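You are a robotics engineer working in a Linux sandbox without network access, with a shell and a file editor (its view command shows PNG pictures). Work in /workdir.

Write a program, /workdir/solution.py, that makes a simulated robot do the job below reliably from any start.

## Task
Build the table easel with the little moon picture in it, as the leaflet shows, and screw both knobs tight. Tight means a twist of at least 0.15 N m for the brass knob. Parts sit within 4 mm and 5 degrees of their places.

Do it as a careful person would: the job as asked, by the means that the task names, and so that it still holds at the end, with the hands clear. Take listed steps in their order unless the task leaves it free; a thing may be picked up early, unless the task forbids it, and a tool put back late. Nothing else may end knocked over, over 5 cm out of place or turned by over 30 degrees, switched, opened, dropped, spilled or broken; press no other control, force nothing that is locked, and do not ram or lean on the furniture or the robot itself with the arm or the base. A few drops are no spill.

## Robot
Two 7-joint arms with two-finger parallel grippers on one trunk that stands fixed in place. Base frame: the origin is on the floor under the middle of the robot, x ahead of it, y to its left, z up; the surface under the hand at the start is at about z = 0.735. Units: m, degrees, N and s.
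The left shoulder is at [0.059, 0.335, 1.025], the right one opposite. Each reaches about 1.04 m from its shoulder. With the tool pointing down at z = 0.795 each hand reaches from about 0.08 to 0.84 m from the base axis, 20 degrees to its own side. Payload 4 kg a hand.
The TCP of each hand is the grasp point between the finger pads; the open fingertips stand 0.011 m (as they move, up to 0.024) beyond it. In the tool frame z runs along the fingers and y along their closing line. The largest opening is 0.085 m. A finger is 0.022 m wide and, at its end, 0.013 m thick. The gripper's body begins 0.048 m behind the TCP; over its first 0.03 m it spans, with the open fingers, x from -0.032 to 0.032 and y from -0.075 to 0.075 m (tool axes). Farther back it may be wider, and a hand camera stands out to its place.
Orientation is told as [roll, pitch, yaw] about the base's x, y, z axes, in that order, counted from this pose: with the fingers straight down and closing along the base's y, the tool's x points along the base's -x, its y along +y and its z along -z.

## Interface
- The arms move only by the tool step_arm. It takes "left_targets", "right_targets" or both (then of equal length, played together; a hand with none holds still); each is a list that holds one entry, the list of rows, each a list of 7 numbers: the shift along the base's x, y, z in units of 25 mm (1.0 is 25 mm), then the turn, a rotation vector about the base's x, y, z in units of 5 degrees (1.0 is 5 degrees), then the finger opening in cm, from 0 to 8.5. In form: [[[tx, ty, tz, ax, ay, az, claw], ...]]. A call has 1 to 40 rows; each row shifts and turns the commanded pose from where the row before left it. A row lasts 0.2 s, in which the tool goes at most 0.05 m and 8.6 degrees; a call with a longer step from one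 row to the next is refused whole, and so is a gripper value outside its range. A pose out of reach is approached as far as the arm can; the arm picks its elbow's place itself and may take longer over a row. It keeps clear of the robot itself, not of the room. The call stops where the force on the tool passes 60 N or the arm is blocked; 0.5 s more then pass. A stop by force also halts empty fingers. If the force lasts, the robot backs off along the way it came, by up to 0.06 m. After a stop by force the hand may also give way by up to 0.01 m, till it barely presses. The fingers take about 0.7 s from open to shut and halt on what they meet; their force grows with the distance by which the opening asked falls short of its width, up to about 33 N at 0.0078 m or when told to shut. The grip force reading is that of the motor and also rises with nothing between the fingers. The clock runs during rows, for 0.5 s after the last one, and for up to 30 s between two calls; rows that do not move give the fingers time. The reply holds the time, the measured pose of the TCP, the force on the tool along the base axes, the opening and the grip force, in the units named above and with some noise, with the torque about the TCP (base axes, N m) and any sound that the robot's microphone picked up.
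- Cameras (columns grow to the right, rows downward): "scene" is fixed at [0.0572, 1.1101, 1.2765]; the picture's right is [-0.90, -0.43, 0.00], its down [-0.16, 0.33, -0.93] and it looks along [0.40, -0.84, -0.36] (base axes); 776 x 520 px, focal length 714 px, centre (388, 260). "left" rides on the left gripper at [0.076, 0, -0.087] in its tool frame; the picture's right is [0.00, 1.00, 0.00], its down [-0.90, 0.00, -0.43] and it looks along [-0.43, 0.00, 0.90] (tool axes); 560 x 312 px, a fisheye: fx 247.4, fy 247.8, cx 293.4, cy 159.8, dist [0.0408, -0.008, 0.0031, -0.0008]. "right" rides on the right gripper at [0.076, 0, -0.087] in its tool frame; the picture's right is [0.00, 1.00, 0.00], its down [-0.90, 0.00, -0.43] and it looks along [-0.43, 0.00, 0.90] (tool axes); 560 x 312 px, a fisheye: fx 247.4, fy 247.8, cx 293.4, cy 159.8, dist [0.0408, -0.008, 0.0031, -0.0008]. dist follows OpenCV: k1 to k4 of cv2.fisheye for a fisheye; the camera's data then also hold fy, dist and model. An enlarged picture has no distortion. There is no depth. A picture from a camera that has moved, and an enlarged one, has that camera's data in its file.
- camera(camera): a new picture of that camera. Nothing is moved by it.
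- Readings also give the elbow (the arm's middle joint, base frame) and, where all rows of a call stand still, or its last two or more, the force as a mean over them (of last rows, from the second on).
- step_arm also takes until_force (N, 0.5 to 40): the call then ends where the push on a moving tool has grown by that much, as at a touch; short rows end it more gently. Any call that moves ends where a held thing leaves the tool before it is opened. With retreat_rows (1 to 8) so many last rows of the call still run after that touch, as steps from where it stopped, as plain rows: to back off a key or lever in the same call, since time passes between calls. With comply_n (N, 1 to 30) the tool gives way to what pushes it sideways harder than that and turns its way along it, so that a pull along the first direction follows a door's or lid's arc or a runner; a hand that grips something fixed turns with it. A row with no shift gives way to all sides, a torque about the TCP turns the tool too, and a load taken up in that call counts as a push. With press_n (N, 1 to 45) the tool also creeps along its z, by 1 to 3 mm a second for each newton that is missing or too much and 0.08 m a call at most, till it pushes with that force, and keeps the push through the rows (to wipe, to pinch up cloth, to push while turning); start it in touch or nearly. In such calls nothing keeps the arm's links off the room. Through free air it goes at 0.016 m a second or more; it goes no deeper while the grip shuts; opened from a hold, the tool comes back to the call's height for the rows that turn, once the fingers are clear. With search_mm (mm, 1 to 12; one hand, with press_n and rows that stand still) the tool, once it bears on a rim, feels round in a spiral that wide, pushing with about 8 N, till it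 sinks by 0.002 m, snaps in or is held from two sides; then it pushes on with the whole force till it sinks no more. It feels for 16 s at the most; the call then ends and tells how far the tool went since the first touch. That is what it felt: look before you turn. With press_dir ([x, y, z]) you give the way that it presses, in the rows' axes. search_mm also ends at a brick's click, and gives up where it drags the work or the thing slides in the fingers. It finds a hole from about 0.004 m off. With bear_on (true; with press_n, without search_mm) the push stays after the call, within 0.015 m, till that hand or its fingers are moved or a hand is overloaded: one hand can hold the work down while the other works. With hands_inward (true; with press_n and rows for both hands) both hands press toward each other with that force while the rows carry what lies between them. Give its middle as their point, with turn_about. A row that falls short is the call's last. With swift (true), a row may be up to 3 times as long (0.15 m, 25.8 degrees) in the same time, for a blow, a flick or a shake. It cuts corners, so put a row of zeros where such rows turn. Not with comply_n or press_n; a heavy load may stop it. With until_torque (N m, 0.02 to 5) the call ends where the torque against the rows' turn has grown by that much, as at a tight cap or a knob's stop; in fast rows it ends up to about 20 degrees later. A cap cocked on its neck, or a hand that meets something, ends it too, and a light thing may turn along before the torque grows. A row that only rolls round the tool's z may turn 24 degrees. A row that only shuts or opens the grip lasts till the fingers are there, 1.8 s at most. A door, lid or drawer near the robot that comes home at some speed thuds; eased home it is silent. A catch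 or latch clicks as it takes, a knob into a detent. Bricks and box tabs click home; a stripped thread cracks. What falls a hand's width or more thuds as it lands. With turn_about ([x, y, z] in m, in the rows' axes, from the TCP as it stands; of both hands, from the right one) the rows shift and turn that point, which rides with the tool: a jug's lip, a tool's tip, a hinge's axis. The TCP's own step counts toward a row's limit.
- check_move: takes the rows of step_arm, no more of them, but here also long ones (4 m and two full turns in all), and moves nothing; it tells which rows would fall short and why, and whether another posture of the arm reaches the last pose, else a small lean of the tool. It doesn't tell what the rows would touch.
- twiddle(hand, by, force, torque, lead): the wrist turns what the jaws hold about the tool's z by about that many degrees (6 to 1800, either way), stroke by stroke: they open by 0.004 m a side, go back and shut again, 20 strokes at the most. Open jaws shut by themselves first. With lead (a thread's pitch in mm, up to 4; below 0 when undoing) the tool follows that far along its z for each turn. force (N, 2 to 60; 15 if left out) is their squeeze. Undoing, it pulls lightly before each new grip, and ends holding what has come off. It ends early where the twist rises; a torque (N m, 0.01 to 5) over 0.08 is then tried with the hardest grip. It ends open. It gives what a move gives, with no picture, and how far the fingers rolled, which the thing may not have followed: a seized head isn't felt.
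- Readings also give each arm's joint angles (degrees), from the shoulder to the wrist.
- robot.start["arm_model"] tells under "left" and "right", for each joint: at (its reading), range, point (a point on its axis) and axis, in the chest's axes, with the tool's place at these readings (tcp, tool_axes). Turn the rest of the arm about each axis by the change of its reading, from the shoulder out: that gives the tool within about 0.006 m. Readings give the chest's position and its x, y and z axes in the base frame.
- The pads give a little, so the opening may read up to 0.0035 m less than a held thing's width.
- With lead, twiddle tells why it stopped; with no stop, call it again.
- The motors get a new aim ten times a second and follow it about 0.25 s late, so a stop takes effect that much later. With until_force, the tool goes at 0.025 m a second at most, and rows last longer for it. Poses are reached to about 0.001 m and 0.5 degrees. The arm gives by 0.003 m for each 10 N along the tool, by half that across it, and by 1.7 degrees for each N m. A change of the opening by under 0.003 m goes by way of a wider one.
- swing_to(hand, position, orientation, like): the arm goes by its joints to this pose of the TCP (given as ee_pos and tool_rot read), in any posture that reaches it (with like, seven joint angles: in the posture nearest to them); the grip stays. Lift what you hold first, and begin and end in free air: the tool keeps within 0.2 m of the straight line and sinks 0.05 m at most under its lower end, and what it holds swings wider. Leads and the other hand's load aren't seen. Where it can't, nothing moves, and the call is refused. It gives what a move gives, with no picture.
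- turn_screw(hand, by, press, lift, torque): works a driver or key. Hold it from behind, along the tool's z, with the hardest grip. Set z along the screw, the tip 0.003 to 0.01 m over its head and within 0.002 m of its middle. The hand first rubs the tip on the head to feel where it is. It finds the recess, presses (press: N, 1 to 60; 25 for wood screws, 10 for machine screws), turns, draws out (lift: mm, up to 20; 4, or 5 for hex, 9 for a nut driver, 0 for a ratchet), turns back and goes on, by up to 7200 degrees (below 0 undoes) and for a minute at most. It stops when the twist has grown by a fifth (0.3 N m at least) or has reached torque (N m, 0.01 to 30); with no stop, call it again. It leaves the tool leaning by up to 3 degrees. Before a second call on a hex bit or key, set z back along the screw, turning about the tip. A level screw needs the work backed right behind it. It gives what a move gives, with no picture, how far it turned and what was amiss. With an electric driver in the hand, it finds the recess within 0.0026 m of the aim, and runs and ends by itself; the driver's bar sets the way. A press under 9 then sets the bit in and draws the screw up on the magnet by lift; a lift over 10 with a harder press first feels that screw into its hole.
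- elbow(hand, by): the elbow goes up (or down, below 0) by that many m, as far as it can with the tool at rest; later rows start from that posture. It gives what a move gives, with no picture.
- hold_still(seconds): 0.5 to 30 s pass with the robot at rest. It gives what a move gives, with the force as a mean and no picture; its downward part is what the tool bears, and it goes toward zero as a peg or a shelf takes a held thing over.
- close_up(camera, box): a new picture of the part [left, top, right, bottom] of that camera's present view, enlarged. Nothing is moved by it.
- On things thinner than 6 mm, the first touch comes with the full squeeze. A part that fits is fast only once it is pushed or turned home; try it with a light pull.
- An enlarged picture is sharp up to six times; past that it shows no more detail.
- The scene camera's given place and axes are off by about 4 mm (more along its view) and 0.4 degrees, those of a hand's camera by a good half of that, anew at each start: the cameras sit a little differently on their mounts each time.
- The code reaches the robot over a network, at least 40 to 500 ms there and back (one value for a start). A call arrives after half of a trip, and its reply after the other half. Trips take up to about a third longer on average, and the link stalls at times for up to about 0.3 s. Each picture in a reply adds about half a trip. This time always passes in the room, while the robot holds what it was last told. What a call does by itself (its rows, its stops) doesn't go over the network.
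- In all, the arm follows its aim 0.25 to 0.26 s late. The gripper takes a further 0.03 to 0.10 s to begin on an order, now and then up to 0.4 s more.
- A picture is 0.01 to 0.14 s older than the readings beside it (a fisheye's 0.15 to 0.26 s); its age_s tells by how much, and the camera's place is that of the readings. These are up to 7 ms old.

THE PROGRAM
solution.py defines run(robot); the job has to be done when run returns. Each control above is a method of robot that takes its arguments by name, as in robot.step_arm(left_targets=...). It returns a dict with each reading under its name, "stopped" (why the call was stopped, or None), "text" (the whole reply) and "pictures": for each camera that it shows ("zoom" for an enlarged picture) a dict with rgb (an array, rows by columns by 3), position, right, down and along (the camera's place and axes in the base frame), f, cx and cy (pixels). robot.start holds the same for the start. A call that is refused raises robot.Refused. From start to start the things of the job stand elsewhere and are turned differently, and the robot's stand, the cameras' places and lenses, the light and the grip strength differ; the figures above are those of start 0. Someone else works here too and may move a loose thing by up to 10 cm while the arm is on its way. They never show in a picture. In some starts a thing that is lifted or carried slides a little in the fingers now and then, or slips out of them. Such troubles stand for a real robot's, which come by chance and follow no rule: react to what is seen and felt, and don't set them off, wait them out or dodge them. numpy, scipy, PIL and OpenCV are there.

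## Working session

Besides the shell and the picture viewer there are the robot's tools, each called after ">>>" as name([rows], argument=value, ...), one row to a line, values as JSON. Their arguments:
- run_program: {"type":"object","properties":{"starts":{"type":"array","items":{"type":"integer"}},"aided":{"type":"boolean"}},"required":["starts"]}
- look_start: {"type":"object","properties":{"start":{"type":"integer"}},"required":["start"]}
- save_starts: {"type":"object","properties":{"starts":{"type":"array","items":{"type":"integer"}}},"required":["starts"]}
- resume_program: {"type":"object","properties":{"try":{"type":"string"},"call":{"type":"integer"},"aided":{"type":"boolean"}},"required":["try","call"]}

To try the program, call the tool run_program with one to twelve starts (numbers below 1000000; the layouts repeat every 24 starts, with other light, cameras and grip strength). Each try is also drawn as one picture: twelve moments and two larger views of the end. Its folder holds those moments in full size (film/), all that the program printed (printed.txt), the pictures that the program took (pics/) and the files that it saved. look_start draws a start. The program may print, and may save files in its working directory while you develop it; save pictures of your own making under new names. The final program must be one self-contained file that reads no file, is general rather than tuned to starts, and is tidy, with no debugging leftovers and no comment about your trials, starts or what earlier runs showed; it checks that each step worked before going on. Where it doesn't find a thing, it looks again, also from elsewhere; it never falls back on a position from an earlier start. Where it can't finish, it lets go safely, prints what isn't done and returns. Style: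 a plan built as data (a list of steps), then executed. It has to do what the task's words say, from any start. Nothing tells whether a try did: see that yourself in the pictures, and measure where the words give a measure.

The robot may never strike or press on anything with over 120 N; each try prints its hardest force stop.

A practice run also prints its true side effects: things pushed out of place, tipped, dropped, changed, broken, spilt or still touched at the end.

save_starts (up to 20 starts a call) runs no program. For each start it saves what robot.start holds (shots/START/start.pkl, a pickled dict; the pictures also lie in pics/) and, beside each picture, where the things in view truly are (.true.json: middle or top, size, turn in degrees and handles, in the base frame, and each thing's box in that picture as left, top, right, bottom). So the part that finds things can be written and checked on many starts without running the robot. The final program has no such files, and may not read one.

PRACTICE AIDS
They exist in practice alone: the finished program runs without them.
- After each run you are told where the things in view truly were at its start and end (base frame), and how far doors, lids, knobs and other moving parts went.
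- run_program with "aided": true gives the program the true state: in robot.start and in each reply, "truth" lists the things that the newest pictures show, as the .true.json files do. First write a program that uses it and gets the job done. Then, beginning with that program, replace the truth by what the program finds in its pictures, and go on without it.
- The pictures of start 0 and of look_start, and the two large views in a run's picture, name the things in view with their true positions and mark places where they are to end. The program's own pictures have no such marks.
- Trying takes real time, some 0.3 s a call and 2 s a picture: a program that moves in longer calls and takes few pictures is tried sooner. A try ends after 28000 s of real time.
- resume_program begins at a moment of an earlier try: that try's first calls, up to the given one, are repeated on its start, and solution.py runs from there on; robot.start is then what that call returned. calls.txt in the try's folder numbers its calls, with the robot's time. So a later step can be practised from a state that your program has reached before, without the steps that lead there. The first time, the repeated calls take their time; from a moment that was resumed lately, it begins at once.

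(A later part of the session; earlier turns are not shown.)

```bash
cd /workdir; for r in 50 53; do echo "#### $r"; grep -n "slipped" runs/029_start$r/trace.txt | cut -c1-100; done; grep -h -B12 "ledge slipped" runs/029_start50/trace.txt runs/029_start53/trace.txt | grep -v close_up | sed -E "s/step_arm +//; s/, / /g" | cut -c1-250; cat /tmp/kst.txt | grep -c ok; grep -v " ok " /tmp/kst.txt | cut -c1-250
```

```text
#### 50
313:!! TROUBLE the ledge slipped out of the fingers mount/carry_out/go/travel/drive/order
392:!! TROUBLE the ledge slipped out of the fingers mount/carry_out/go/travel/drive/order
#### 53
178:!! TROUBLE the mast slipped out of the fingers mount/carry/set_down/travel/drive/order
278:!! TROUBLE the ledge slipped out of the fingers mount/carry_out/go/travel/drive/order
   refit ledge 0.94 (662.4 -113.9 735.0 | 0.0 0.0 -3.4) moved (0.4 0.2 0.0 | 0.0 0.0 -0.0) [0.92]
204 t371.0 R n4 p[659.0 -140.4 832.0] r[-0.1 0.0 176.9] F[-0.8 1.2 -0.9] T[-0.02 -0.02 -0.02] w85.3   <pick_up/pick_up/go/travel/drive>
   refit ledge 0.94 (662.2 -113.5 735.0 | 0.0 0.0 -3.3) moved (-0.2 0.3 0.0 | 0.0 0.0 0.1) [0.9]
206 t373.0 R n1 p[659.2 -140.3 832.5] r[-0.1 0.0 176.9] F[0.2 -0.4 -0.4] T[-0.04 -0.02 -0.02] w23.3   <mount/pick_up/pick_up/set_claw/drive>
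207 t374.2 R n3 p[661.2 -140.2 806.7] r[-0.1 0.1 176.9] F[-0.6 -0.6 -0.1] T[-0.04 0.01 -0.01] w23.3   <mount/pick_up/pick_up/settle/drive>
208 t376.5 {'until_force': 6}  R n8 p[661.4 -140.1 771.8] r[-0.1 0.0 176.9] F[-0.2 -0.3 -1.0] T[0.0 -0.02 -0.01] w23.3   <mount/pick_up/pick_up/feel/drive>
209 t377.8 R n1 p[661.5 -140.1 771.5] r[-0.1 0.0 176.6] F[0.0 0.3 0.4] T[0.0 0.02 0.02] w5.1   <mount/pick_up/pick_up/set_claw/drive>
211 t379.7 R n4 p[661.7 -139.2 813.2] r[-0.1 0.0 176.6] F[0.5 0.0 -1.2] T[0.02 0.04 0.01] w5.1   <action/mount/pick_up/pick_up/drive>
212 t383.2 R n21 p[657.8 -41.2 995.9] r[4.0 3.8 -131.5] F[-0.5 1.0 0.9] T[-0.15 -0.05 -0.02] w0.1 STOP[row 14 (right hand): the held thing left the tool] ['heard: thud'] <mount/carry_out/go/travel/drive>
213 t384.2 R n1 p[657.9 -43.3 995.8] r[4.0 3.7 -132.0] F[-0.7 0.1 0.3] T[0.0 0.06 -0.01] w12.8   <travel/drive/set_claw/drive>
!! TROUBLE the ledge slipped out of the fingers mount/carry_out/go/travel/drive/order
--
   refit ledge 0.91 (700.8 -138.0 735.0 | 0.0 0.0 68.3) moved (-0.5 -0.8 0.0 | 0.0 0.0 -0.2) [0.91]
252 t470.9 R n4 p[726.1 -148.9 831.3] r[0.0 0.1 -111.4] F[-0.2 0.1 -0.5] T[-0.01 0.0 0.01] w85.1   <pick_up/pick_up/go/travel/drive>
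   refit ledge 0.95 (700.4 -137.5 735.0 | 0.0 0.0 68.4) moved (0.4 0.6 0.0 | 0.0 -0.0 0.1) [0.92]
254 t472.9 R n1 p[726.3 -148.9 832.0] r[0.1 0.1 -111.5] F[0.4 0.5 0.1] T[-0.02 -0.02 0.0] w23.3   <mount/pick_up/pick_up/set_claw/drive>
255 t474.1 R n3 p[725.0 -147.7 806.7] r[0.1 0.1 -111.5] F[-1.0 -0.3 0.0] T[-0.03 0.01 -0.02] w23.3   <mount/pick_up/pick_up/settle/drive>
256 t476.4 {'until_force': 6}  R n8 p[725.4 -148.7 770.9] r[0.1 0.1 -111.5] F[0.2 0.3 2.0] T[0.01 0.03 -0.02] w23.3   <mount/pick_up/pick_up/feel/drive>
257 t477.5 R n1 p[725.3 -148.5 771.2] r[0.0 0.1 -111.5] F[-0.1 0.9 0.8] T[-0.03 0.01 0.01] w5.0   <mount/pick_up/pick_up/set_claw/drive>
259 t479.4 R n4 p[724.6 -149.0 811.6] r[0.1 0.1 -111.5] F[0.0 0.0 -0.3] T[0.02 -0.02 -0.01] w5.0   <action/mount/pick_up/pick_up/drive>
260 t482.4 R n14 p[654.8 4.7 994.9] r[8.1 0.4 -93.6] F[-1.3 2.4 0.2] T[-0.29 -0.17 -0.04] w0.1 STOP[row 12 (right hand): the held thing left the tool] ['heard: thud'] <mount/carry_out/go/travel/drive>
261 t483.5 R n1 p[657.1 -1.1 995.2] r[8.1 0.3 -94.0] F[-0.5 0.2 0.4] T[-0.02 0.0 0.01] w12.8   <travel/drive/set_claw/drive>
!! TROUBLE the ledge slipped out of the fingers mount/carry_out/go/travel/drive/order
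--
   refit ledge 0.89 (591.1 -65.8 735.0 | -0.0 -0.0 -89.6) moved (-1.0 0.9 -0.0 | -0.0 -0.0 0.1) [0.85]
182 t345.8 L n4 p[565.0 -65.8 830.9] r[0.0 -0.1 90.4] F[0.1 0.1 -0.2] T[-0.02 -0.02 0.04] w85.3   <pick_up/pick_up/go/travel/drive>
   refit ledge 0.85 (590.4 -65.8 735.0 | -0.0 -0.0 -89.7) moved (0.0 -0.7 -0.0 | -0.0 -0.0 -0.1) [0.83]
184 t347.8 L n1 p[564.9 -65.7 831.7] r[0.0 0.0 90.5] F[0.9 0.7 0.1] T[-0.02 0.01 -0.01] w23.9   <mount/pick_up/pick_up/set_claw/drive>
185 t349.1 L n3 p[564.0 -66.1 806.6] r[0.0 0.0 90.4] F[-0.4 -0.5 0.5] T[-0.03 -0.02 0.03] w23.9   <mount/pick_up/pick_up/settle/drive>
186 t351.4 {'until_force': 6}  L n8 p[564.0 -65.8 771.5] r[0.0 0.0 90.5] F[0.1 -1.1 0.0] T[0.02 -0.02 -0.01] w23.9   <mount/pick_up/pick_up/feel/drive>
187 t352.7 L n1 p[563.9 -65.6 771.3] r[0.0 0.0 90.4] F[0.4 1.5 0.3] T[-0.12 -0.09 -0.03] w4.7   <mount/pick_up/pick_up/set_claw/drive>
189 t354.8 L n4 p[564.6 -66.1 812.0] r[0.0 0.0 90.5] F[0.7 0.2 -0.8] T[0.02 0.02 0.01] w4.7   <action/mount/pick_up/pick_up/drive>
190 t361.3 L n32 p[619.8 104.5 998.0] r[9.3 2.3 -101.0] F[1.3 1.2 0.6] T[-0.01 0.03 0.02] w0.0 STOP[row 29 (left hand): the held thing left the tool] ['heard: thud'] <mount/carry_out/go/travel/drive>
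191 t362.4 L n1 p[619.8 104.1 997.6] r[9.2 2.2 -101.1] F[0.3 0.1 -1.0] T[0.0 -0.01 0.01] w12.8  ['heard: thud'] <travel/drive/set_claw/drive>
!! TROUBLE the ledge slipped out of the fingers mount/carry_out/go/travel/drive/order
55
15 base k0 (581,-25) FAIL bas:L10/10*(0,-8,180) LOW-49 [there is no way to move the ledge] LOW-50 [there is no way to move the ledge] LOW-50 [there is no way to move the ledge] LOW-50 [there is no way to move the ledge] LOW-50 cpu73
29 base k0 (705,25) FAIL bas:L10/10*(-20,12,19) LOW-52 [there is no way to move the mast] LOW-51 [there is no way to move the mast] LOW-51 [there is no way to move the mast] LOW-51 [there is no way to move the mast] LOW-51 [t cpu13
33 base k0 (586,-35) FAIL bas:R10/10*(14,-1,177) LOW-51 [there is no way to move the mast] LOW-50 [there is no way to move the mast] LOW-50 [there is no way to move the mast] LOW-50 [there is no way to move the mast] LOW-50 [t cpu31
```

View /workdir/runs/029_start53/film.png

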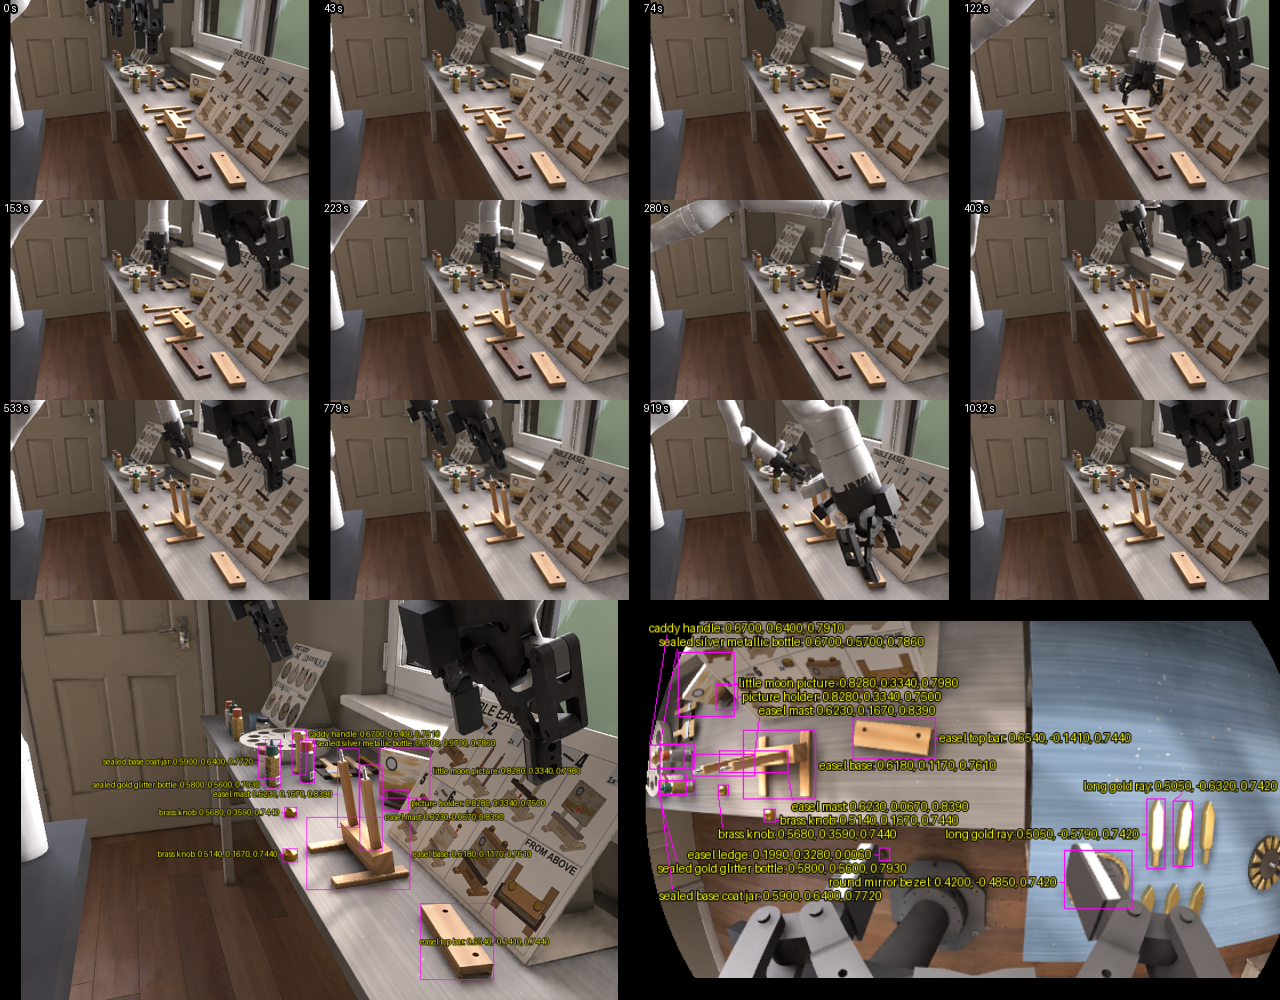

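```bash
cd /workdir; cat > dev/slips.py <<'EOF'
import re,sys,glob,numpy as np
for f in sorted(sum((glob.glob(f'/workdir/runs/{b}_*/trace.txt') for b in sys.argv[1:]),[])):
    out=[]; name=None; t0=None
    for l in open(f):
        m=re.match(r'   MOVE (\w+( \w+)?) (left|right).*(mount|SHIFT)',l)
        if m: name=m[1].split()[-1][:3]+('*' if m[4]=='SHIFT' else ''); t0=None
        m=re.match(r'(\d+) t([\d.]+) .* ([LR]) n(\d+) p(\[.*?\])',l)
        if not m: continue
        t=float(m[2]); p=np.array(eval(m[5]))
        if 'pick_up/pick_up/set_claw' in l or ('pick_up/feel' in l): t0,p0=t,p
        if 'left the tool' in l: out.append('%s dt%.1f dz%d dxy%d row%s/%s%s'%(name,t-t0,p[2]-p0[2],np.linalg.norm((p-p0)[:2]),re.search(r'row (\d+)',l)[1] if re.search(r'STOP\[row (\d+)',l) else '?',m[4],' thud' if 'thud' in l else ''))
    if out: print(f.split('/')[3],' | '.join(out))
EOF
python3 dev/slips.py 009 025 026 028 029; python3 - <<'EOF'
import json,glob
for f in glob.glob('/workdir/shots/3/pics/*.true.json')[:3]:
    for t in json.load(open(f))['things']:
        if 'ledge' in t['name'] or 'bar' in t['name']: print(t)
EOF
grep -h "refit ledge" runs/02[89]_*/trace.txt | awk '$6+0>900 || $6+0>850' | sed 's/.*moved//' | cut -c1-60 | head -70 | paste - - 
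```

```text
025_start28 mas dt3.6 dz221 dxy9 row7/22 | kno dt2.4 dz42 dxy1 row1/10
026_start25 mas dt4.8 dz79 dxy40 row12/33
026_start30 kno dt327.5 dz182 dxy400 row1/1
026_start32 kno dt4.9 dz226 dxy231 row14/20 thud
026_start41 led dt35.0 dz179 dxy173 row7/7
026_start43 mas dt2.4 dz50 dxy13 row2/10 | led dt2.2 dz42 dxy0 row1/9 | led dt3.4 dz223 dxy0 row7/21 thud
028_start24 mas dt5.2 dz121 dxy151 row14/17 | bar dt4.9 dz223 dxy179 row14/19 thud
028_start25 led dt3.1 dz78 dxy1 row3/21
028_start28 led dt3.3 dz159 dxy2 row5/13 thud
028_start32 mas dt2.8 dz89 dxy2 row3/24 | kno dt1.9 dz41 dxy1 row4/4
029_start49 bar dt4.7 dz223 dxy19 row9/23 thud
029_start50 led dt5.4 dz224 dxy98 row14/21 thud | led dt4.9 dz223 dxy168 row12/14 thud
029_start53 mas* dt3.9 dz12 dxy36 row1/2 | led dt8.6 dz226 dxy179 row29/32 thud
029_start54 led dt4.3 dz231 dxy14 row7/15 thud
029_start65 mas dt3.2 dz40 dxy0 row1/17 | led dt44.7 dz82 dxy188 row24/29 | bar dt7.6 dz224 dxy253 row25/26 thud
{'name': 'easel ledge', 'centre': [0.518, -0.234, 0.744], 'size': [0.17, 0.043, 0.018], 'yaw': -9.0, 'tilt': 0, 'foot_top_z': [0.735, 0.753], 'box': [410, 271, 515, 315]}
{'name': 'easel top bar', 'centre': [0.505, -0.319, 0.744], 'size': [0.14, 0.043, 0.018], 'yaw': 170.0, 'tilt': 0, 'foot_top_z': [0.735, 0.753], 'box': [450, 260, 534, 296]}
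{'name': 'easel ledge', 'centre': [0.518, -0.234, 0.744], 'size': [0.17, 0.043, 0.018], 'yaw': -9.0, 'tilt': 0, 'foot_top_z': [0.735, 0.753], 'box': [226, 93, 259, 188]}
{'name': 'easel top bar', 'centre': [0.505, -0.319, 0.744], 'size': [0.14, 0.043, 0.018], 'yaw': 170.0, 'tilt': 0, 'foot_top_z': [0.735, 0.753], 'box': [180, 95, 208, 177]}
{'name': 'easel ledge', 'centre': [0.518, -0.234, 0.744], 'size': [0.17, 0.043, 0.018], 'yaw': -9.0, 'tilt': 0, 'foot_top_z': [0.735, 0.753], 'box': [39, 87, 79, 174]}
{'name': 'easel top bar', 'centre': [0.505, -0.319, 0.744], 'size': [0.14, 0.043, 0.018], 'yaw': 170.0, 'tilt': 0, 'foot_top_z': [0.735, 0.753], 'box': [19, 94, 54, 163]}
 (-0.4 -0.5 -2.9 | -0.0 0.3 -0.1) [0.94, 0.69]	 (0.3 -0.6 0.1 | -0.6 -0.4 0.3) [0.93, 0.73, 0.71]
 (-0.6 -1.0 0.8 | 0.0 -0.0 0.2) [0.91, 0.76]	 (-0.3 0.1 -0.2 | 0.1 -0.0 0.0) [0.89, 0.58, 0.76]
 (-0.1 -0.1 1.2 | 0.4 -0.1 0.2) [0.86, 0.84]	 (-0.3 0.1 -1.0 | -0.1 -0.0 0.2) [0.86, 0.74, 0.89]
 (-0.2 -0.3 1.4 | 0.3 0.1 0.0) [0.85, 0.86]	 (0.1 -0.2 -0.2 | 0.0 -0.0 -0.3) [0.81, 0.68, 0.09]
 (0.0 0.1 0.8 | 0.4 -0.4 0.2) [0.83, 0.81]	 (0.5 0.4 -0.2 | 0.1 0.0 -0.1) [0.79, 0.86, 0.09]
 (-0.1 -0.4 -0.1 | 0.0 -0.1 0.2) [0.78, 0.84]	 (-0.3 0.1 -0.1 | -0.0 -0.1 -0.2) [0.81, 0.82, 0.1]
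 (-1.3 -0.6 -2.2 | -0.3 0.2 -0.0) [0.91, 0.49]	 (-0.0 0.1 -0.4 | -0.4 -0.2 -0.0) [0.93, 0.51, 0.46]
 (-0.0 -0.2 0.6 | 0.4 0.1 0.2) [0.86, 0.82]	 (0.0 -0.1 -0.3 | 0.3 0.1 -0.1) [0.88, 0.9, 0.86]
 (1.0 0.3 -0.2 | -0.3 -0.2 -0.0) [0.89, 0.71]	 (-0.3 -0.2 0.2 | -0.2 -0.2 0.1) [0.85, 0.73, 0.28]
 (0.7 0.0 0.8 | -0.3 -0.3 -0.1) [0.89, 0.81]	 (-0.1 0.3 -0.5 | 0.1 -0.1 -0.0) [0.74, 0.71, 0.78]
 (0.0 0.1 0.7 | -0.3 -0.2 0.1) [0.92, 0.85]	 (-0.2 0.6 0.0 | 0.3 0.0 0.0) [0.88, 0.85, 0.5]
 (-1.2 0.1 -0.1 | 0.6 -0.1 0.1) [0.94, 0.83]	 (-0.3 -0.1 0.3 | -0.3 0.1 -0.2) [0.92, 0.77, 0.28]
 (-0.3 -0.3 0.3 | -0.5 0.1 0.1) [0.87, 0.86]	 (-0.3 -0.4 1.0 | 0.7 0.1 -0.1) [0.83, 0.81, 0.81]
 (-0.2 -0.1 0.2 | 0.5 -0.0 -0.0) [0.89, 0.76]	 (0.4 0.1 -0.5 | 0.2 0.0 -0.1) [0.89, 0.68, 0.66]
 (0.4 -0.3 -0.4 | 0.1 0.1 0.1) [0.91, 0.83]	 (-0.3 0.1 0.1 | 0.1 -0.1 0.2) [0.9, 0.81, 0.69]
 (0.2 -0.4 1.3 | 0.2 -0.1 -0.0) [0.93, 0.88]	 (-0.2 -0.2 -0.9 | 0.1 0.0 0.0) [0.95, 0.77, 0.45]
 (0.4 -0.2 1.2 | 0.3 -0.3 0.1) [0.85, 0.84]	 (-0.3 0.2 -0.5 | 0.2 0.2 -0.1) [0.85, 0.85, 0.84]
 (-0.0 -0.5 0.8 | -0.3 0.0 -0.2) [0.88, 0.83]	 (-0.2 0.1 -0.1 | -0.0 0.1 0.2) [0.88, 0.72, 0.87]
 (-0.4 -0.9 0.6 | -0.3 0.0 -0.1) [0.88, 0.74]	 (0.1 0.2 -0.0 | 0.1 -0.0 -0.0) [0.88, 0.67, 0.79]
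 (0.2 0.3 1.1 | -0.2 -0.2 -0.1) [0.89, 0.7]	 (0.2 -0.2 -0.5 | 0.7 -0.1 0.3) [0.78, 0.78, 0.49]
 (-0.1 -0.7 -0.0 | 0.4 0.0 0.1) [0.86, 0.89]	 (-0.0 0.6 0.3 | -0.5 -0.2 0.2) [0.75, 0.76, 0.86]
 (-0.7 0.3 0.4 | 0.1 0.4 0.1) [0.91, 0.83]	 (-0.0 -0.3 0.5 | -0.3 -0.0 -0.2) [0.87, 0.78, 0.53]
 (-0.7 -0.5 0.5 | -0.0 0.0 0.3) [0.84, 0.86]	 (0.5 -0.1 -0.0 | 0.1 -0.0 0.1) [0.84, 0.91, 0.8]
```

```bash
cd /workdir; cat > dev/slides.py <<'EOF'
import re,sys,glob,numpy as np
from collections import Counter
C=Counter()
for f in sorted(sum((glob.glob(f'/workdir/runs/{b}_*/trace.txt') for b in sys.argv[1:]),[])):
    out=[]; last=''
    for l in open(f):
        if re.match(r'\d+ t',l): last=l
        m=re.match(r'   MOVE (\w+( \w+)?) (left|right)',l)
        if m: C[m[1]]+=1
        m=re.match(r'   refit (.*?) ([\d.]+|True) \(.*moved \((.*)\|(.*?)\)',l)
        if m and m[1]!='base' and re.search('line_up|set_down',last):
            d,r=(np.array(m[k].split(),float) for k in (3,4))
            if np.linalg.norm(d)>2.6 or np.linalg.norm(r)>3: out.append('%s %s %s'%(m[1].split()[-1][:3],d.round().astype(int).tolist(),r.round().astype(int).tolist()))
    if out: print(f.split('/')[3],' | '.join(out).replace(', ',' ')[:260])
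print(C)
EOF
python3 dev/slides.py 025 026 028 029
```

```text
025_start27 pic [11 -1 -6] [-1 -4 0] | pic [6 -1 -8] [-1 4 0]
025_start28 mas [3 1 -1] [0 -1 0] | mas [6 0 -2] [0 -2 0]
025_start31 pic [-4 -1 0] [0 2 2] | pic [-8 -2 -5] [0 6 2] | pic [-3 -1 1] [0 2 2]
025_start35 mas [6 0 0] [0 -3 -1] | mas [-2 -1 -2] [0 1 -1] | mas [2 2 0] [1 -1 1]
026_start24 mas [-3 0 0] [0 0 0] | led [-2 0 -1] [0 5 0]
026_start25 mas [1 0 -3] [0 0 0] | led [-1 -1 -2] [-1 0 0] | pic [-1 -1 -7] [0 0 0]
026_start30 pic [-3 -1 -3] [0 2 0] | pic [1 0 3] [0 -2 0]
026_start32 bar [1 0 -4] [0 -1 0]
026_start36 pic [-3 0 1] [0 2 0] | pic [4 1 0] [0 -2 0]
026_start39 mas [0 0 -4] [0 0 0]
026_start41 led [-1 -1 -3] [-1 0 0]
026_start43 mas [6 0 -2] [0 -3 0] | led [-2 0 0] [1 5 0] | led [-2 0 -1] [0 6 0]
026_start51 kno [-1 0 6] [0 0 0]
028_start24 mas [2 1 0] [0 -1 0] | led [0 0 -3] [0 0 0] | kno [-1 0 0] [2 3 0] | kno [-1 1 0] [2 3 0] | hol [-1 1 -2] [-3 1 0]
028_start25 hol [0 5 1] [3 0 0]
028_start26 hol [-1 0 -3] [-7 -1 0] | pic [6 0 0] [0 -1 -1] | kno [0 0 0] [-3 -2 0]
028_start28 mas [5 0 -1] [0 -2 0]
028_start29 led [-1 -1 -2] [0 0 0] | hol [0 4 1] [3 0 0]
028_start30 hol [0 0 -3] [-1 0 0] | kno [1 0 3] [0 19 0] | kno [-1 0 3] [1 9 0] | kno [0 0 1] [0 4 0] | kno [-1 -1 0] [-3 2 0] | hol [-1 3 2] [4 0 0]
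028_start32 pic [-5 0 -1] [0 3 0] | pic [5 1 1] [0 -3 0] | bar [1 -1 -3] [0 0 0] | kno [0 2 5] [-18 10 -2] | kno [0 0 1] [-5 4 0] | kno [0 0 0] [2 4 0]
028_start41 hol [0 -3 -2] [-9 0 0] | hol [-1 0 -3] [-1 0 0] | bar [-5 0 -11] [0 0 0] | kno [-1 0 -1] [0 4 0] | kno [1 0 5] [0 27 0]
028_start43 mas [8 0 -4] [0 -3 0]
028_start51 kno [0 0 1] [1 3 0] | kno [0 0 0] [1 5 0]
029_start49 mas [2 0 2] [0 -1 0] | hol [0 2 2] [3 0 0] | pic [2 0 -5] [0 0 0] | pic [0 0 -6] [0 0 0]
029_start52 mas [5 0 -1] [0 -2 0] | mas [9 0 4] [0 -7 0] | mas [11 1 2] [0 -7 0] | pic [0 2 -7] [1 0 0] | bar [0 0 -3] [0 0 0]
029_start53 mas [7 0 -1] [0 2 0]
029_start54 led [0 0 -3] [0 1 0] | hol [0 3 -3] [0 0 1] | pic [0 0 -6] [0 0 0] | hol [0 -6 -6] [1 1 0] | hol [1 -12 -6] [-3 0 -2]
029_start56 mas [-2 0 -3] [0 1 -1] | pic [9 0 -3] [0 -4 0]
029_start59 pic [-4 0 1] [0 2 0] | pic [6 1 -2] [0 -2 0]
029_start65 mas [3 1 -5] [0 -1 0] | hol [0 0 -3] [-1 0 0]
029_start67 mas [-1 0 -3] [0 0 0] | pic [0 0 -7] [0 1 0]
Counter({'mast': 104, 'knob': 74, 'ledge': 54, 'picture': 45, 'top bar': 34, 'picture holder': 28, 'base': 23})
```

```bash
cd /workdir; cat > /tmp/e.py <<'EOF'
import sys; sys.path.insert(0,'dev'); from sub import sub
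sub('src/50_handling.py','''    LEDGE: pinches(shift(0, -0.0265, PLATE), 0.005, CENTRE, BOTH_WAYS, (0,), low=0.0006),
''','''    LEDGE: pinches(shift(y=-0.0075), 0.043, CENTRE, BOTH_WAYS, (0,), low=0.0012),
''')
sub('src/70_mounting.py','''    Fitting(LEDGE, [shift(y=0.0008)], np.eye(4), [0], [(0, 0, 0.175), (0, 0, 0.157)], SHOULDER, 0.04),
''','''    Fitting(LEDGE, [shift(0, 0.0008, LAST_SLIDE)], shift(z=-LAST_SLIDE), [0],
            [(0, 0, 0.175 - LAST_SLIDE), (0, 0, 0.157 - LAST_SLIDE)], SHOULDER - LAST_SLIDE, 0.04),
''')
sub('src/70_mounting.py','''THREAD = 0.005
''','''THREAD = 0.005
LAST_SLIDE = 0.045
''')
sub('src/70_mounting.py','''            built += fitting.shape.boxes.at(base_pose @ SEAT @ place)''','''            built += fitting.shape.boxes.at(base_pose @ SEAT @ fitting.settling @ place)''')
sub('src/70_mounting.py','''        if self.height < 5 * MM:
            self.press''','''        if self.height < 5 * MM and self.part.shape is not LEDGE:
            self.press''')
EOF
python3 /tmp/e.py; ./build.sh dev "MOST_TRIES=3" "_LAST=6"; cd dev; ./kall.sh kin.py 0 3 7 8
```

```text
3 ok mas:R11/78 mas:L25/75 led:R0/10 pic:L0/10 bar:R0/10 kno:L0/10 kno:L0/10 sw2 el5 t502 cpu10
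0 ok mas:L11/88 mas:L0/0*(-5,-43,45) mas:L25/75 led:L0/10 LOW-49 hol:L50/50*(-97,9,0) pic:L0/10 bar:R14/18 kno:L0/10 kno:L0/10 hol:L22/22*(73,-9,0) sw4 el9 t613 cpu19
7 ok bas:L10/10*(31,-5,178) mas:L25/65 mas:L11/88 led:R0/0*(20,-19,0) led:R0/10 pic:L14/18 bar:R0/10 kno:L0/10 kno:L0/10 sw3 el3 t551 cpu11
8 ok bas:R10/10*(15,2,162) mas:L25/75 mas:L0/0*(12,-66,45) mas:L25/75 led:R0/10 pic:L0/10 bar:R0/10 kno:L0/10 kno:L0/10 sw4 el3 t540 cpu12
```

>>> run_program(starts=[72,75,79,83], aided=true)

```text
start 72: the program ran to its end; ended at 333 s after 161 calls; force stops 0; side effects: none; picture: runs/030_start72/film.png
truly, at the start (base frame, m): easel base middle [0.554, 0.065, 0.761], turned -17.0 degrees; easel mast middle [0.609, 0.2, 0.742], turned -87.0 degrees; easel mast middle [0.676, 0.263, 0.742], turned -100.0 degrees; easel ledge middle [0.561, -0.076, 0.744], turned -7.0 degrees; easel top bar middle [0.532, -0.216, 0.744], turned -92.0 degrees; little moon picture middle [0.824, 0.211, 0.798], turned -93.0 degrees; brass knob middle [0.505, 0.297, 0.744], turned -135.0 degrees; brass knob middle [0.568, 0.418, 0.744], turned 105.0 degrees; sealed gold glitter bottle middle [0.53, 0.51, 0.793], turned -90.0 degrees; sealed silver metallic bottle middle [0.62, 0.52, 0.786], turned -90.0 degrees; caddy handle middle [0.62, 0.59, 0.791], turned 90.0 degrees; sealed base coat jar middle [0.54, 0.59, 0.772], turned -90.0 degrees; wide chip brush middle [0.697, 0.551, 0.751], turned 0.0 degrees; narrow chip brush middle [0.765, 0.551, 0.751], turned 0.0 degrees; brush rest middle [0.745, 0.561, 0.743], turned -90.0 degrees; fine detail brush middle [0.81, 0.551, 0.751], turned 0.0 degrees
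truly, at the end (base frame, m): easel base middle [0.555, 0.064, 0.761], turned -17.0 degrees; easel mast middle [0.601, 0.045, 0.839], turned 163.0 degrees; easel mast middle [0.505, 0.074, 0.839], turned 163.0 degrees; easel ledge middle [0.549, 0.044, 0.794], turned -16.0 degrees; easel top bar middle [0.532, -0.216, 0.744], turned -92.0 degrees; little moon picture middle [0.824, 0.211, 0.798], turned -93.0 degrees; brass knob middle [0.505, 0.297, 0.744], turned -135.0 degrees; brass knob middle [0.568, 0.418, 0.744], turned 105.0 degrees; sealed gold glitter bottle middle [0.53, 0.51, 0.793], turned -90.0 degrees; sealed silver metallic bottle middle [0.62, 0.52, 0.786], turned -90.0 degrees; caddy handle middle [0.62, 0.59, 0.791], turned 90.0 degrees; sealed base coat jar middle [0.54, 0.59, 0.772], turned -90.0 degrees; round mirror bezel middle [0.37, -0.535, 0.742], turned 90.0 degrees; wide chip brush middle [0.697, 0.551, 0.751], turned 0.0 degrees; leaflet middle [0.777, -0.1, 0.868], turned -90.0 degrees; long gold ray middle [0.455, -0.629, 0.742], turned 3.0 degrees
truly, parts that move: right window handle turns from 0 (shut) to 90 (open) degrees: 0 at the start, 0 to 0 on the way, 0 at the end
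find the table
find the parts
put in the first mast
put in the second mast
slide the ledge down the masts

start 75: the program ran to its end; ended at 390 s after 184 calls; force stops 0; side effects: none; picture: runs/030_start75/film.png
truly, at the start (base frame, m): easel base middle [0.518, -0.025, 0.761], turned 90.0 degrees; easel mast middle [0.516, 0.101, 0.742], turned -96.0 degrees; easel mast middle [0.556, 0.149, 0.742], turned -85.0 degrees; easel ledge middle [0.518, -0.234, 0.744], turned -9.0 degrees; easel top bar middle [0.505, -0.319, 0.744], turned 170.0 degrees; little moon picture middle [0.733, 0.178, 0.798], turned -84.0 degrees; brass knob middle [0.487, 0.28, 0.744], turned 75.0 degrees; brass knob middle [0.577, 0.207, 0.744], turned -175.0 degrees; leaflet middle [0.727, -0.2, 0.868], turned -90.0 degrees; sealed gold glitter bottle middle [0.48, 0.41, 0.793], turned -90.0 degrees; sealed silver metallic bottle middle [0.57, 0.42, 0.786], turned -90.0 degrees; picture holder middle [0.733, 0.178, 0.75], turned -84.0 degrees; caddy handle middle [0.57, 0.49, 0.791], turned 90.0 degrees; wide chip brush middle [0.647, 0.451, 0.751], turned 0.0 degrees; sealed base coat jar middle [0.49, 0.49, 0.772], turned -90.0 degrees; narrow chip brush middle [0.715, 0.451, 0.751], turned 0.0 degrees
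truly, at the end (base frame, m): easel base middle [0.511, -0.025, 0.761], turned 93.0 degrees; easel mast middle [0.52, -0.075, 0.839], turned -177.0 degrees; easel mast middle [0.514, 0.024, 0.839], turned -87.0 degrees; easel ledge middle [0.533, -0.025, 0.794], turned 93.0 degrees; easel top bar middle [0.505, -0.319, 0.744], turned 170.0 degrees; little moon picture middle [0.733, 0.178, 0.798], turned -84.0 degrees; brass knob middle [0.487, 0.28, 0.744], turned 75.0 degrees; brass knob middle [0.577, 0.207, 0.744], turned -175.0 degrees; sealed gold glitter bottle middle [0.48, 0.41, 0.793], turned -90.0 degrees; sealed silver metallic bottle middle [0.57, 0.42, 0.786], turned -90.0 degrees; caddy handle middle [0.57, 0.49, 0.791], turned 90.0 degrees; sealed base coat jar middle [0.49, 0.49, 0.772], turned -90.0 degrees; wide chip brush middle [0.647, 0.451, 0.751], turned 0.0 degrees; leaflet middle [0.727, -0.2, 0.868], turned -90.0 degrees; narrow chip brush middle [0.715, 0.451, 0.751], turned 0.0 degrees; brush rest middle [0.695, 0.462, 0.743], turned -90.0 degrees
find the table
find the parts
put in the first mast
put in the second mast
slide the ledge down the masts

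start 79: the program ran to its end; ended at 428 s after 226 calls; force stops 0; side effects: none; picture: runs/030_start79/film.png
truly, at the start (base frame, m): easel base middle [0.548, 0.005, 0.761], turned -92.0 degrees; easel mast middle [0.592, 0.149, 0.742], turned -86.0 degrees; easel mast middle [0.563, 0.186, 0.742], turned -91.0 degrees; easel ledge middle [0.566, -0.14, 0.744], turned 8.0 degrees; easel top bar middle [0.587, -0.325, 0.744], turned 135.0 degrees; little moon picture middle [0.745, 0.211, 0.798], turned -92.0 degrees; brass knob middle [0.502, 0.321, 0.744], turned -169.0 degrees; brass knob middle [0.757, 0.36, 0.744], turned 17.0 degrees; leaflet middle [0.777, -0.15, 0.868], turned -90.0 degrees; sealed gold glitter bottle middle [0.53, 0.46, 0.793], turned -90.0 degrees; picture holder middle [0.745, 0.211, 0.75], turned -92.0 degrees; sealed silver metallic bottle middle [0.62, 0.47, 0.786], turned -90.0 degrees; caddy handle middle [0.62, 0.54, 0.791], turned 90.0 degrees; sealed base coat jar middle [0.54, 0.54, 0.772], turned -90.0 degrees
truly, at the end (base frame, m): easel base middle [0.545, 0.001, 0.761], turned 90.0 degrees; easel mast middle [0.551, 0.051, 0.839], turned 180.0 degrees; easel mast middle [0.55, -0.049, 0.839], turned 180.0 degrees; easel ledge middle [0.566, 0.001, 0.794], turned 89.0 degrees; easel top bar middle [0.587, -0.325, 0.744], turned 135.0 degrees; little moon picture middle [0.745, 0.211, 0.798], turned -92.0 degrees; brass knob middle [0.502, 0.321, 0.744], turned -169.0 degrees; brass knob middle [0.757, 0.36, 0.744], turned 17.0 degrees; sealed gold glitter bottle middle [0.53, 0.46, 0.793], turned -90.0 degrees; sealed silver metallic bottle middle [0.62, 0.47, 0.786], turned -90.0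 degrees; caddy handle middle [0.62, 0.54, 0.791], turned 90.0 degrees; sealed base coat jar middle [0.54, 0.54, 0.772], turned -90.0 degrees; wide chip brush middle [0.697, 0.501, 0.751], turned 0.0 degrees; leaflet middle [0.777, -0.15, 0.868], turned -90.0 degrees; picture holder middle [0.745, 0.211, 0.75], turned -92.0 degrees; round mirror bezel middle [0.37, -0.585, 0.742], turned 90.0 degrees
find the table
find the parts
set the base within reach
put in the first mast
put in the second mast
slide the ledge down the masts
slide the ledge down the masts
  the fingers did not close on the ledge as they should
slide the ledge down the masts

start 83: the program ran to its end; ended at 443 s after 227 calls; force stops 0; side effects: none; picture: runs/030_start83/film.png
truly, at the start (base frame, m): easel base middle [0.549, -0.004, 0.761], turned 88.0 degrees; easel mast middle [0.573, 0.15, 0.742], turned -87.0 degrees; easel mast middle [0.603, 0.188, 0.742], turned -92.0 degrees; easel ledge middle [0.578, -0.129, 0.744], turned -4.0 degrees; easel top bar middle [0.517, -0.276, 0.744], turned -86.0 degrees; little moon picture middle [0.748, 0.28, 0.798], turned -69.0 degrees; brass knob middle [0.647, 0.237, 0.744], turned 35.0 degrees; brass knob middle [0.668, 0.096, 0.744], turned -11.0 degrees; leaflet middle [0.777, -0.15, 0.868], turned -90.0 degrees; sealed gold glitter bottle middle [0.53, 0.46, 0.793], turned -90.0 degrees
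truly, at the end (base frame, m): easel base middle [0.551, -0.004, 0.761], turned 88.0 degrees; easel mast middle [0.555, -0.055, 0.839], turned 178.0 degrees; easel mast middle [0.558, 0.045, 0.839], turned 178.0 degrees; easel ledge middle [0.566, -0.18, 0.744], turned -49.0 degrees; easel top bar middle [0.517, -0.276, 0.744], turned -86.0 degrees; little moon picture middle [0.748, 0.28, 0.798], turned -69.0 degrees; brass knob middle [0.647, 0.237, 0.744], turned 35.0 degrees; brass knob middle [0.668, 0.096, 0.744], turned -11.0 degrees; sealed gold glitter bottle middle [0.53, 0.46, 0.793], turned -90.0 degrees; sealed silver metallic bottle middle [0.62, 0.47, 0.786], turned -90.0 degrees; caddy handle middle [0.62, 0.54, 0.791], turned 90.0 degrees; sealed base coat jar middle [0.54, 0.54, 0.772], turned -90.0 degrees; wide chip brush middle [0.697, 0.501, 0.751], turned 0.0 degrees; picture holder middle [0.748, 0.28, 0.75], turned -69.0 degrees; leaflet middle [0.777, -0.15, 0.868], turned -90.0 degrees; round mirror bezel middle [0.37, -0.585, 0.742], turned 90.0 degrees
find the table
find the parts
  the base did not stay in its place
find the parts
put in the first mast
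put in the second mast
slide the ledge down the masts
slide the ledge down the masts
  the ledge slipped out of the fingers
slide the ledge down the masts
not done: slide the ledge down the masts
```

```bash
cd /workdir; for r in 030_start79 029_start55 029_start59; do grep -B14 "did not close on the ledge" runs/$r/trace.txt | grep -E "refit|feel|set_claw" | sed -E "s/step_arm +//; s/, / /g" | cut -c1-200 | tail -7;  grep -A12 "did not close on the ledge" runs/$r/trace.txt | grep -E "ledge" | cut -c1-150 | head -3; grep -A30 "did not close on the ledge" runs/$r/trace.txt | grep -E "anyhow" | cut -c1-150 | head -2; echo; done; grep -E "sits ledge" runs/030_*/trace.txt | cut -c1-160; python3 dev/catch.py 030 | cut -c1-200
```

```text
   refit ledge 0.88 (585.2 -151.9 735.0 | -0.0 -0.0 7.6) moved (0.4 0.6 -0.0 | -0.0 -0.0 0.0) [0.83]
   refit ledge 0.92 (585.2 -151.8 735.0 | 0.0 -0.0 7.7) moved (-0.0 0.0 0.0 | 0.0 0.0 0.1) [0.89]
177 t334.7 R n1 p[585.9 -159.0 817.8] r[0.0 0.0 -172.6] F[0.1 -0.7 0.0] T[0.0 -0.02 0.0] w61.3   <mount/pick_up/pick_up/set_claw/drive>
179 t338.2 {'until_force': 6}  R n7 p[586.2 -159.0 765.5] r[0.2 0.0 -172.2] F[-0.8 0.1 0.9] T[-0.06 0.03 0.0] w61.3 STOP[row 7 (right hand): touch]  <mount/pick_up/pick_up/feel/drive>
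!! TROUBLE the fingers did not close on the ledge as they should mount/pick_up/pick_up
      ledge (585.2 -151.8 735.0 | 0.0 -0.0 7.7)  lost
== 5 slide the ledge down the masts call 181 cpu29
   anyhow ledge [184, 185] ('(541.1 -187.9 736.5 | -0.3 -1.6 7.3)', 0, np.True_, [0.0, 0.83]) cpu6
   anyhow ledge [187, 189, 191] ('(541.1 -187.2 734.9 | 0.7 0.1 7.7)', 0, np.True_, [0.93, 0.92, 0.82]) cpu3

   refit ledge 0.9 (565.1 -133.0 735.0 | 0.0 0.0 7.7) moved (0.3 0.2 -0.0 | 0.0 -0.0 0.1) [0.86]
   refit ledge 0.92 (565.2 -132.8 735.0 | 0.0 0.0 7.6) moved (0.2 0.2 0.0 | 0.0 0.0 -0.1) [0.88]
151 t279.5 R n1 p[568.1 -160.6 832.4] r[-0.3 0.3 -171.9] F[0.1 0.5 -0.3] T[0.03 0.0 0.02] w23.3   <mount/pick_up/pick_up/set_claw/drive>
153 t282.9 {'until_force': 6}  R n7 p[568.7 -159.8 771.4] r[0.0 -0.1 -172.4] F[0.1 0.7 -0.1] T[-0.02 -0.04 0.03] w23.3   <mount/pick_up/pick_up/feel/drive>
154 t284.2 R n1 p[568.6 -159.8 771.3] r[-0.1 -0.1 -172.4] F[0.4 0.5 0.1] T[0.01 -0.01 0.0] w0.0   <mount/pick_up/pick_up/set_claw/drive>
156 t286.3 R n1 p[568.2 -159.8 771.0] r[-0.1 -0.1 -172.4] F[-0.3 0.2 -0.4] T[-0.01 0.01 0.0] w22.9   <pick_up/pick_up/open_and_leave/set_claw/drive>
!! TROUBLE the fingers did not close on the ledge as they should mount/pick_up/pick_up
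      ledge (565.2 -132.8 735.0 | 0.0 0.0 7.6)  lost
== 5 slide the ledge down the masts call 157 cpu34
   anyhow ledge [160, 161] ('(535.8 -195.5 732.5 | 0.5 -0.5 -1.0)', 0, np.False_, [0.0, 0.86]) cpu10
   anyhow ledge [163, 165, 167] ('(536.9 -196.0 734.6 | -0.2 0.1 -0.9)', 0, np.True_, [0.82, 0.88, 0.78]) cpu6

   refit ledge 0.93 (577.8 -121.8 735.0 | 0.0 0.0 -3.9) moved (0.4 -0.2 -0.0 | 0.0 0.0 0.1) [0.9]
   refit ledge 0.96 (577.9 -121.3 735.0 | 0.0 0.0 -3.9) moved (0.1 0.6 0.0 | 0.0 0.0 0.0) [0.93]
149 t272.0 R n1 p[576.1 -146.8 830.6] r[-0.2 0.1 176.3] F[-0.5 -0.3 -0.1] T[-0.02 -0.01 0.01] w22.8   <mount/pick_up/pick_up/set_claw/drive>
151 t275.5 {'until_force': 6}  R n8 p[575.2 -148.5 772.4] r[-0.2 0.1 176.3] F[0.5 -0.1 -0.2] T[0.0 0.01 -0.02] w22.8   <mount/pick_up/pick_up/feel/drive>
152 t276.9 R n1 p[575.2 -148.6 772.4] r[-0.2 0.1 176.3] F[-0.2 0.4 0.9] T[0.0 -0.03 0.0] w4.8   <mount/pick_up/pick_up/set_claw/drive>
155 t279.1 R n1 p[574.8 -149.4 772.3] r[-0.2 0.1 176.3] F[-0.2 -0.1 -0.1] T[0.02 0.01 -0.01] w22.9   <pick_up/pick_up/open_and_leave/set_claw/drive>
!! TROUBLE the fingers did not close on the ledge as they should mount/pick_up/pick_up
      ledge (577.9 -121.3 735.0 | 0.0 0.0 -3.9)  lost
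== 5 slide the ledge down the masts call 156 cpu33
   anyhow ledge [159, 160] ('(548.0 -121.6 735.3 | 0.4 0.2 -3.8)', 0, np.True_, [0.92, 0.85]) cpu11
   anyhow ledge [162, 164, 166] ('(548.3 -121.8 734.7 | 0.2 0.0 -3.8)', 0, np.True_, [0.92, 0.51, 0.82]) cpu8

runs/030_start72/trace.txt:   sits ledge True (-0.1 -0.8 0.0 | 0.2 0.1 0.2) [0.85, 0.96]
runs/030_start75/trace.txt:   sits ledge True (0.4 0.8 0.3 | 0.7 -0.4 0.8) [0.81, 0.82]
runs/030_start79/trace.txt:   sits ledge True (-0.1 -0.5 -0.2 | 0.9 -0.4 0.0) [0.88, 0.92]
030_start72 mast[...] mast[...] ledg[...]
030_start75 mast[.Tw] mast[.Tw] ledg[.T.]
030_start79 mast[.Tw] mast[.Tw] ledg[!] ledg[...]
030_start83 mast[...] mast[...] ledg[!]
```

```bash
cd /workdir/dev; export OMP_NUM_THREADS=1; cat > c3.py <<'EOF'
from u4 import *
for r in sys.argv[1:]:
    D=views(r); P=poses(r); ns=[n for n in sorted(D) if 'calibrate' in P[n][1]]
    nxt=[n for n in sorted(D) if n>ns[5]][0]; pose=D[nxt]['parts'][0][1] if D[nxt]['parts'] else None
    cps=sorted(int(re.search(r'cp(\d+)',f)[1]) for f in glob.glob(f'/workdir/runs/{r}/cp*.pkl')); w=checkpoint(r,cps[2]); pose=w.parts[0].pose
    V=[mkview(D[n],[a for a in w.arms if a.name==D[n]['arm']][0].mount) for n in ns[:6]]
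    print(r,[round(float(support(BASE,pose,[v],w.leaflet)[1]),2) for v in V])
    if len(sys.argv)==2: sheet([cv2.resize(overlay(v,[(BASE,pose)]),(420,420)) for v in V],3)
EOF
python3 c3.py 028_start29 029_start48 029_start49 029_start50 029_start53 029_start59 029_start63 029_start67; python3 c3.py 030_start83
```

```text
028_start29 [0.74, 0.87, 0.87, 0.46, 0.88, 0.4]
029_start48 [0.9, 0.84, 0.78, 0.82, 0.72, 0.89]
029_start49 [0.75, 0.62, 0.74, 0.87, 0.81, 0.87]
029_start50 [0.85, 0.82, 0.86, 0.9, 0.83, 0.8]
029_start53 [0.75, 0.88, 0.86, 0.91, 0.59, 0.87]
029_start59 [0.84, 0.85, 0.56, 0.88, 0.83, 0.9]
029_start63 [0.91, 0.65, 0.91, 0.88, 0.7, 0.91]
029_start67 [0.91, 0.9, 0.93, 0.92, 0.92, 0.89]
030_start83 [0.53, 0.63, 0.92, 0.92, 0.81, 0.89]
```

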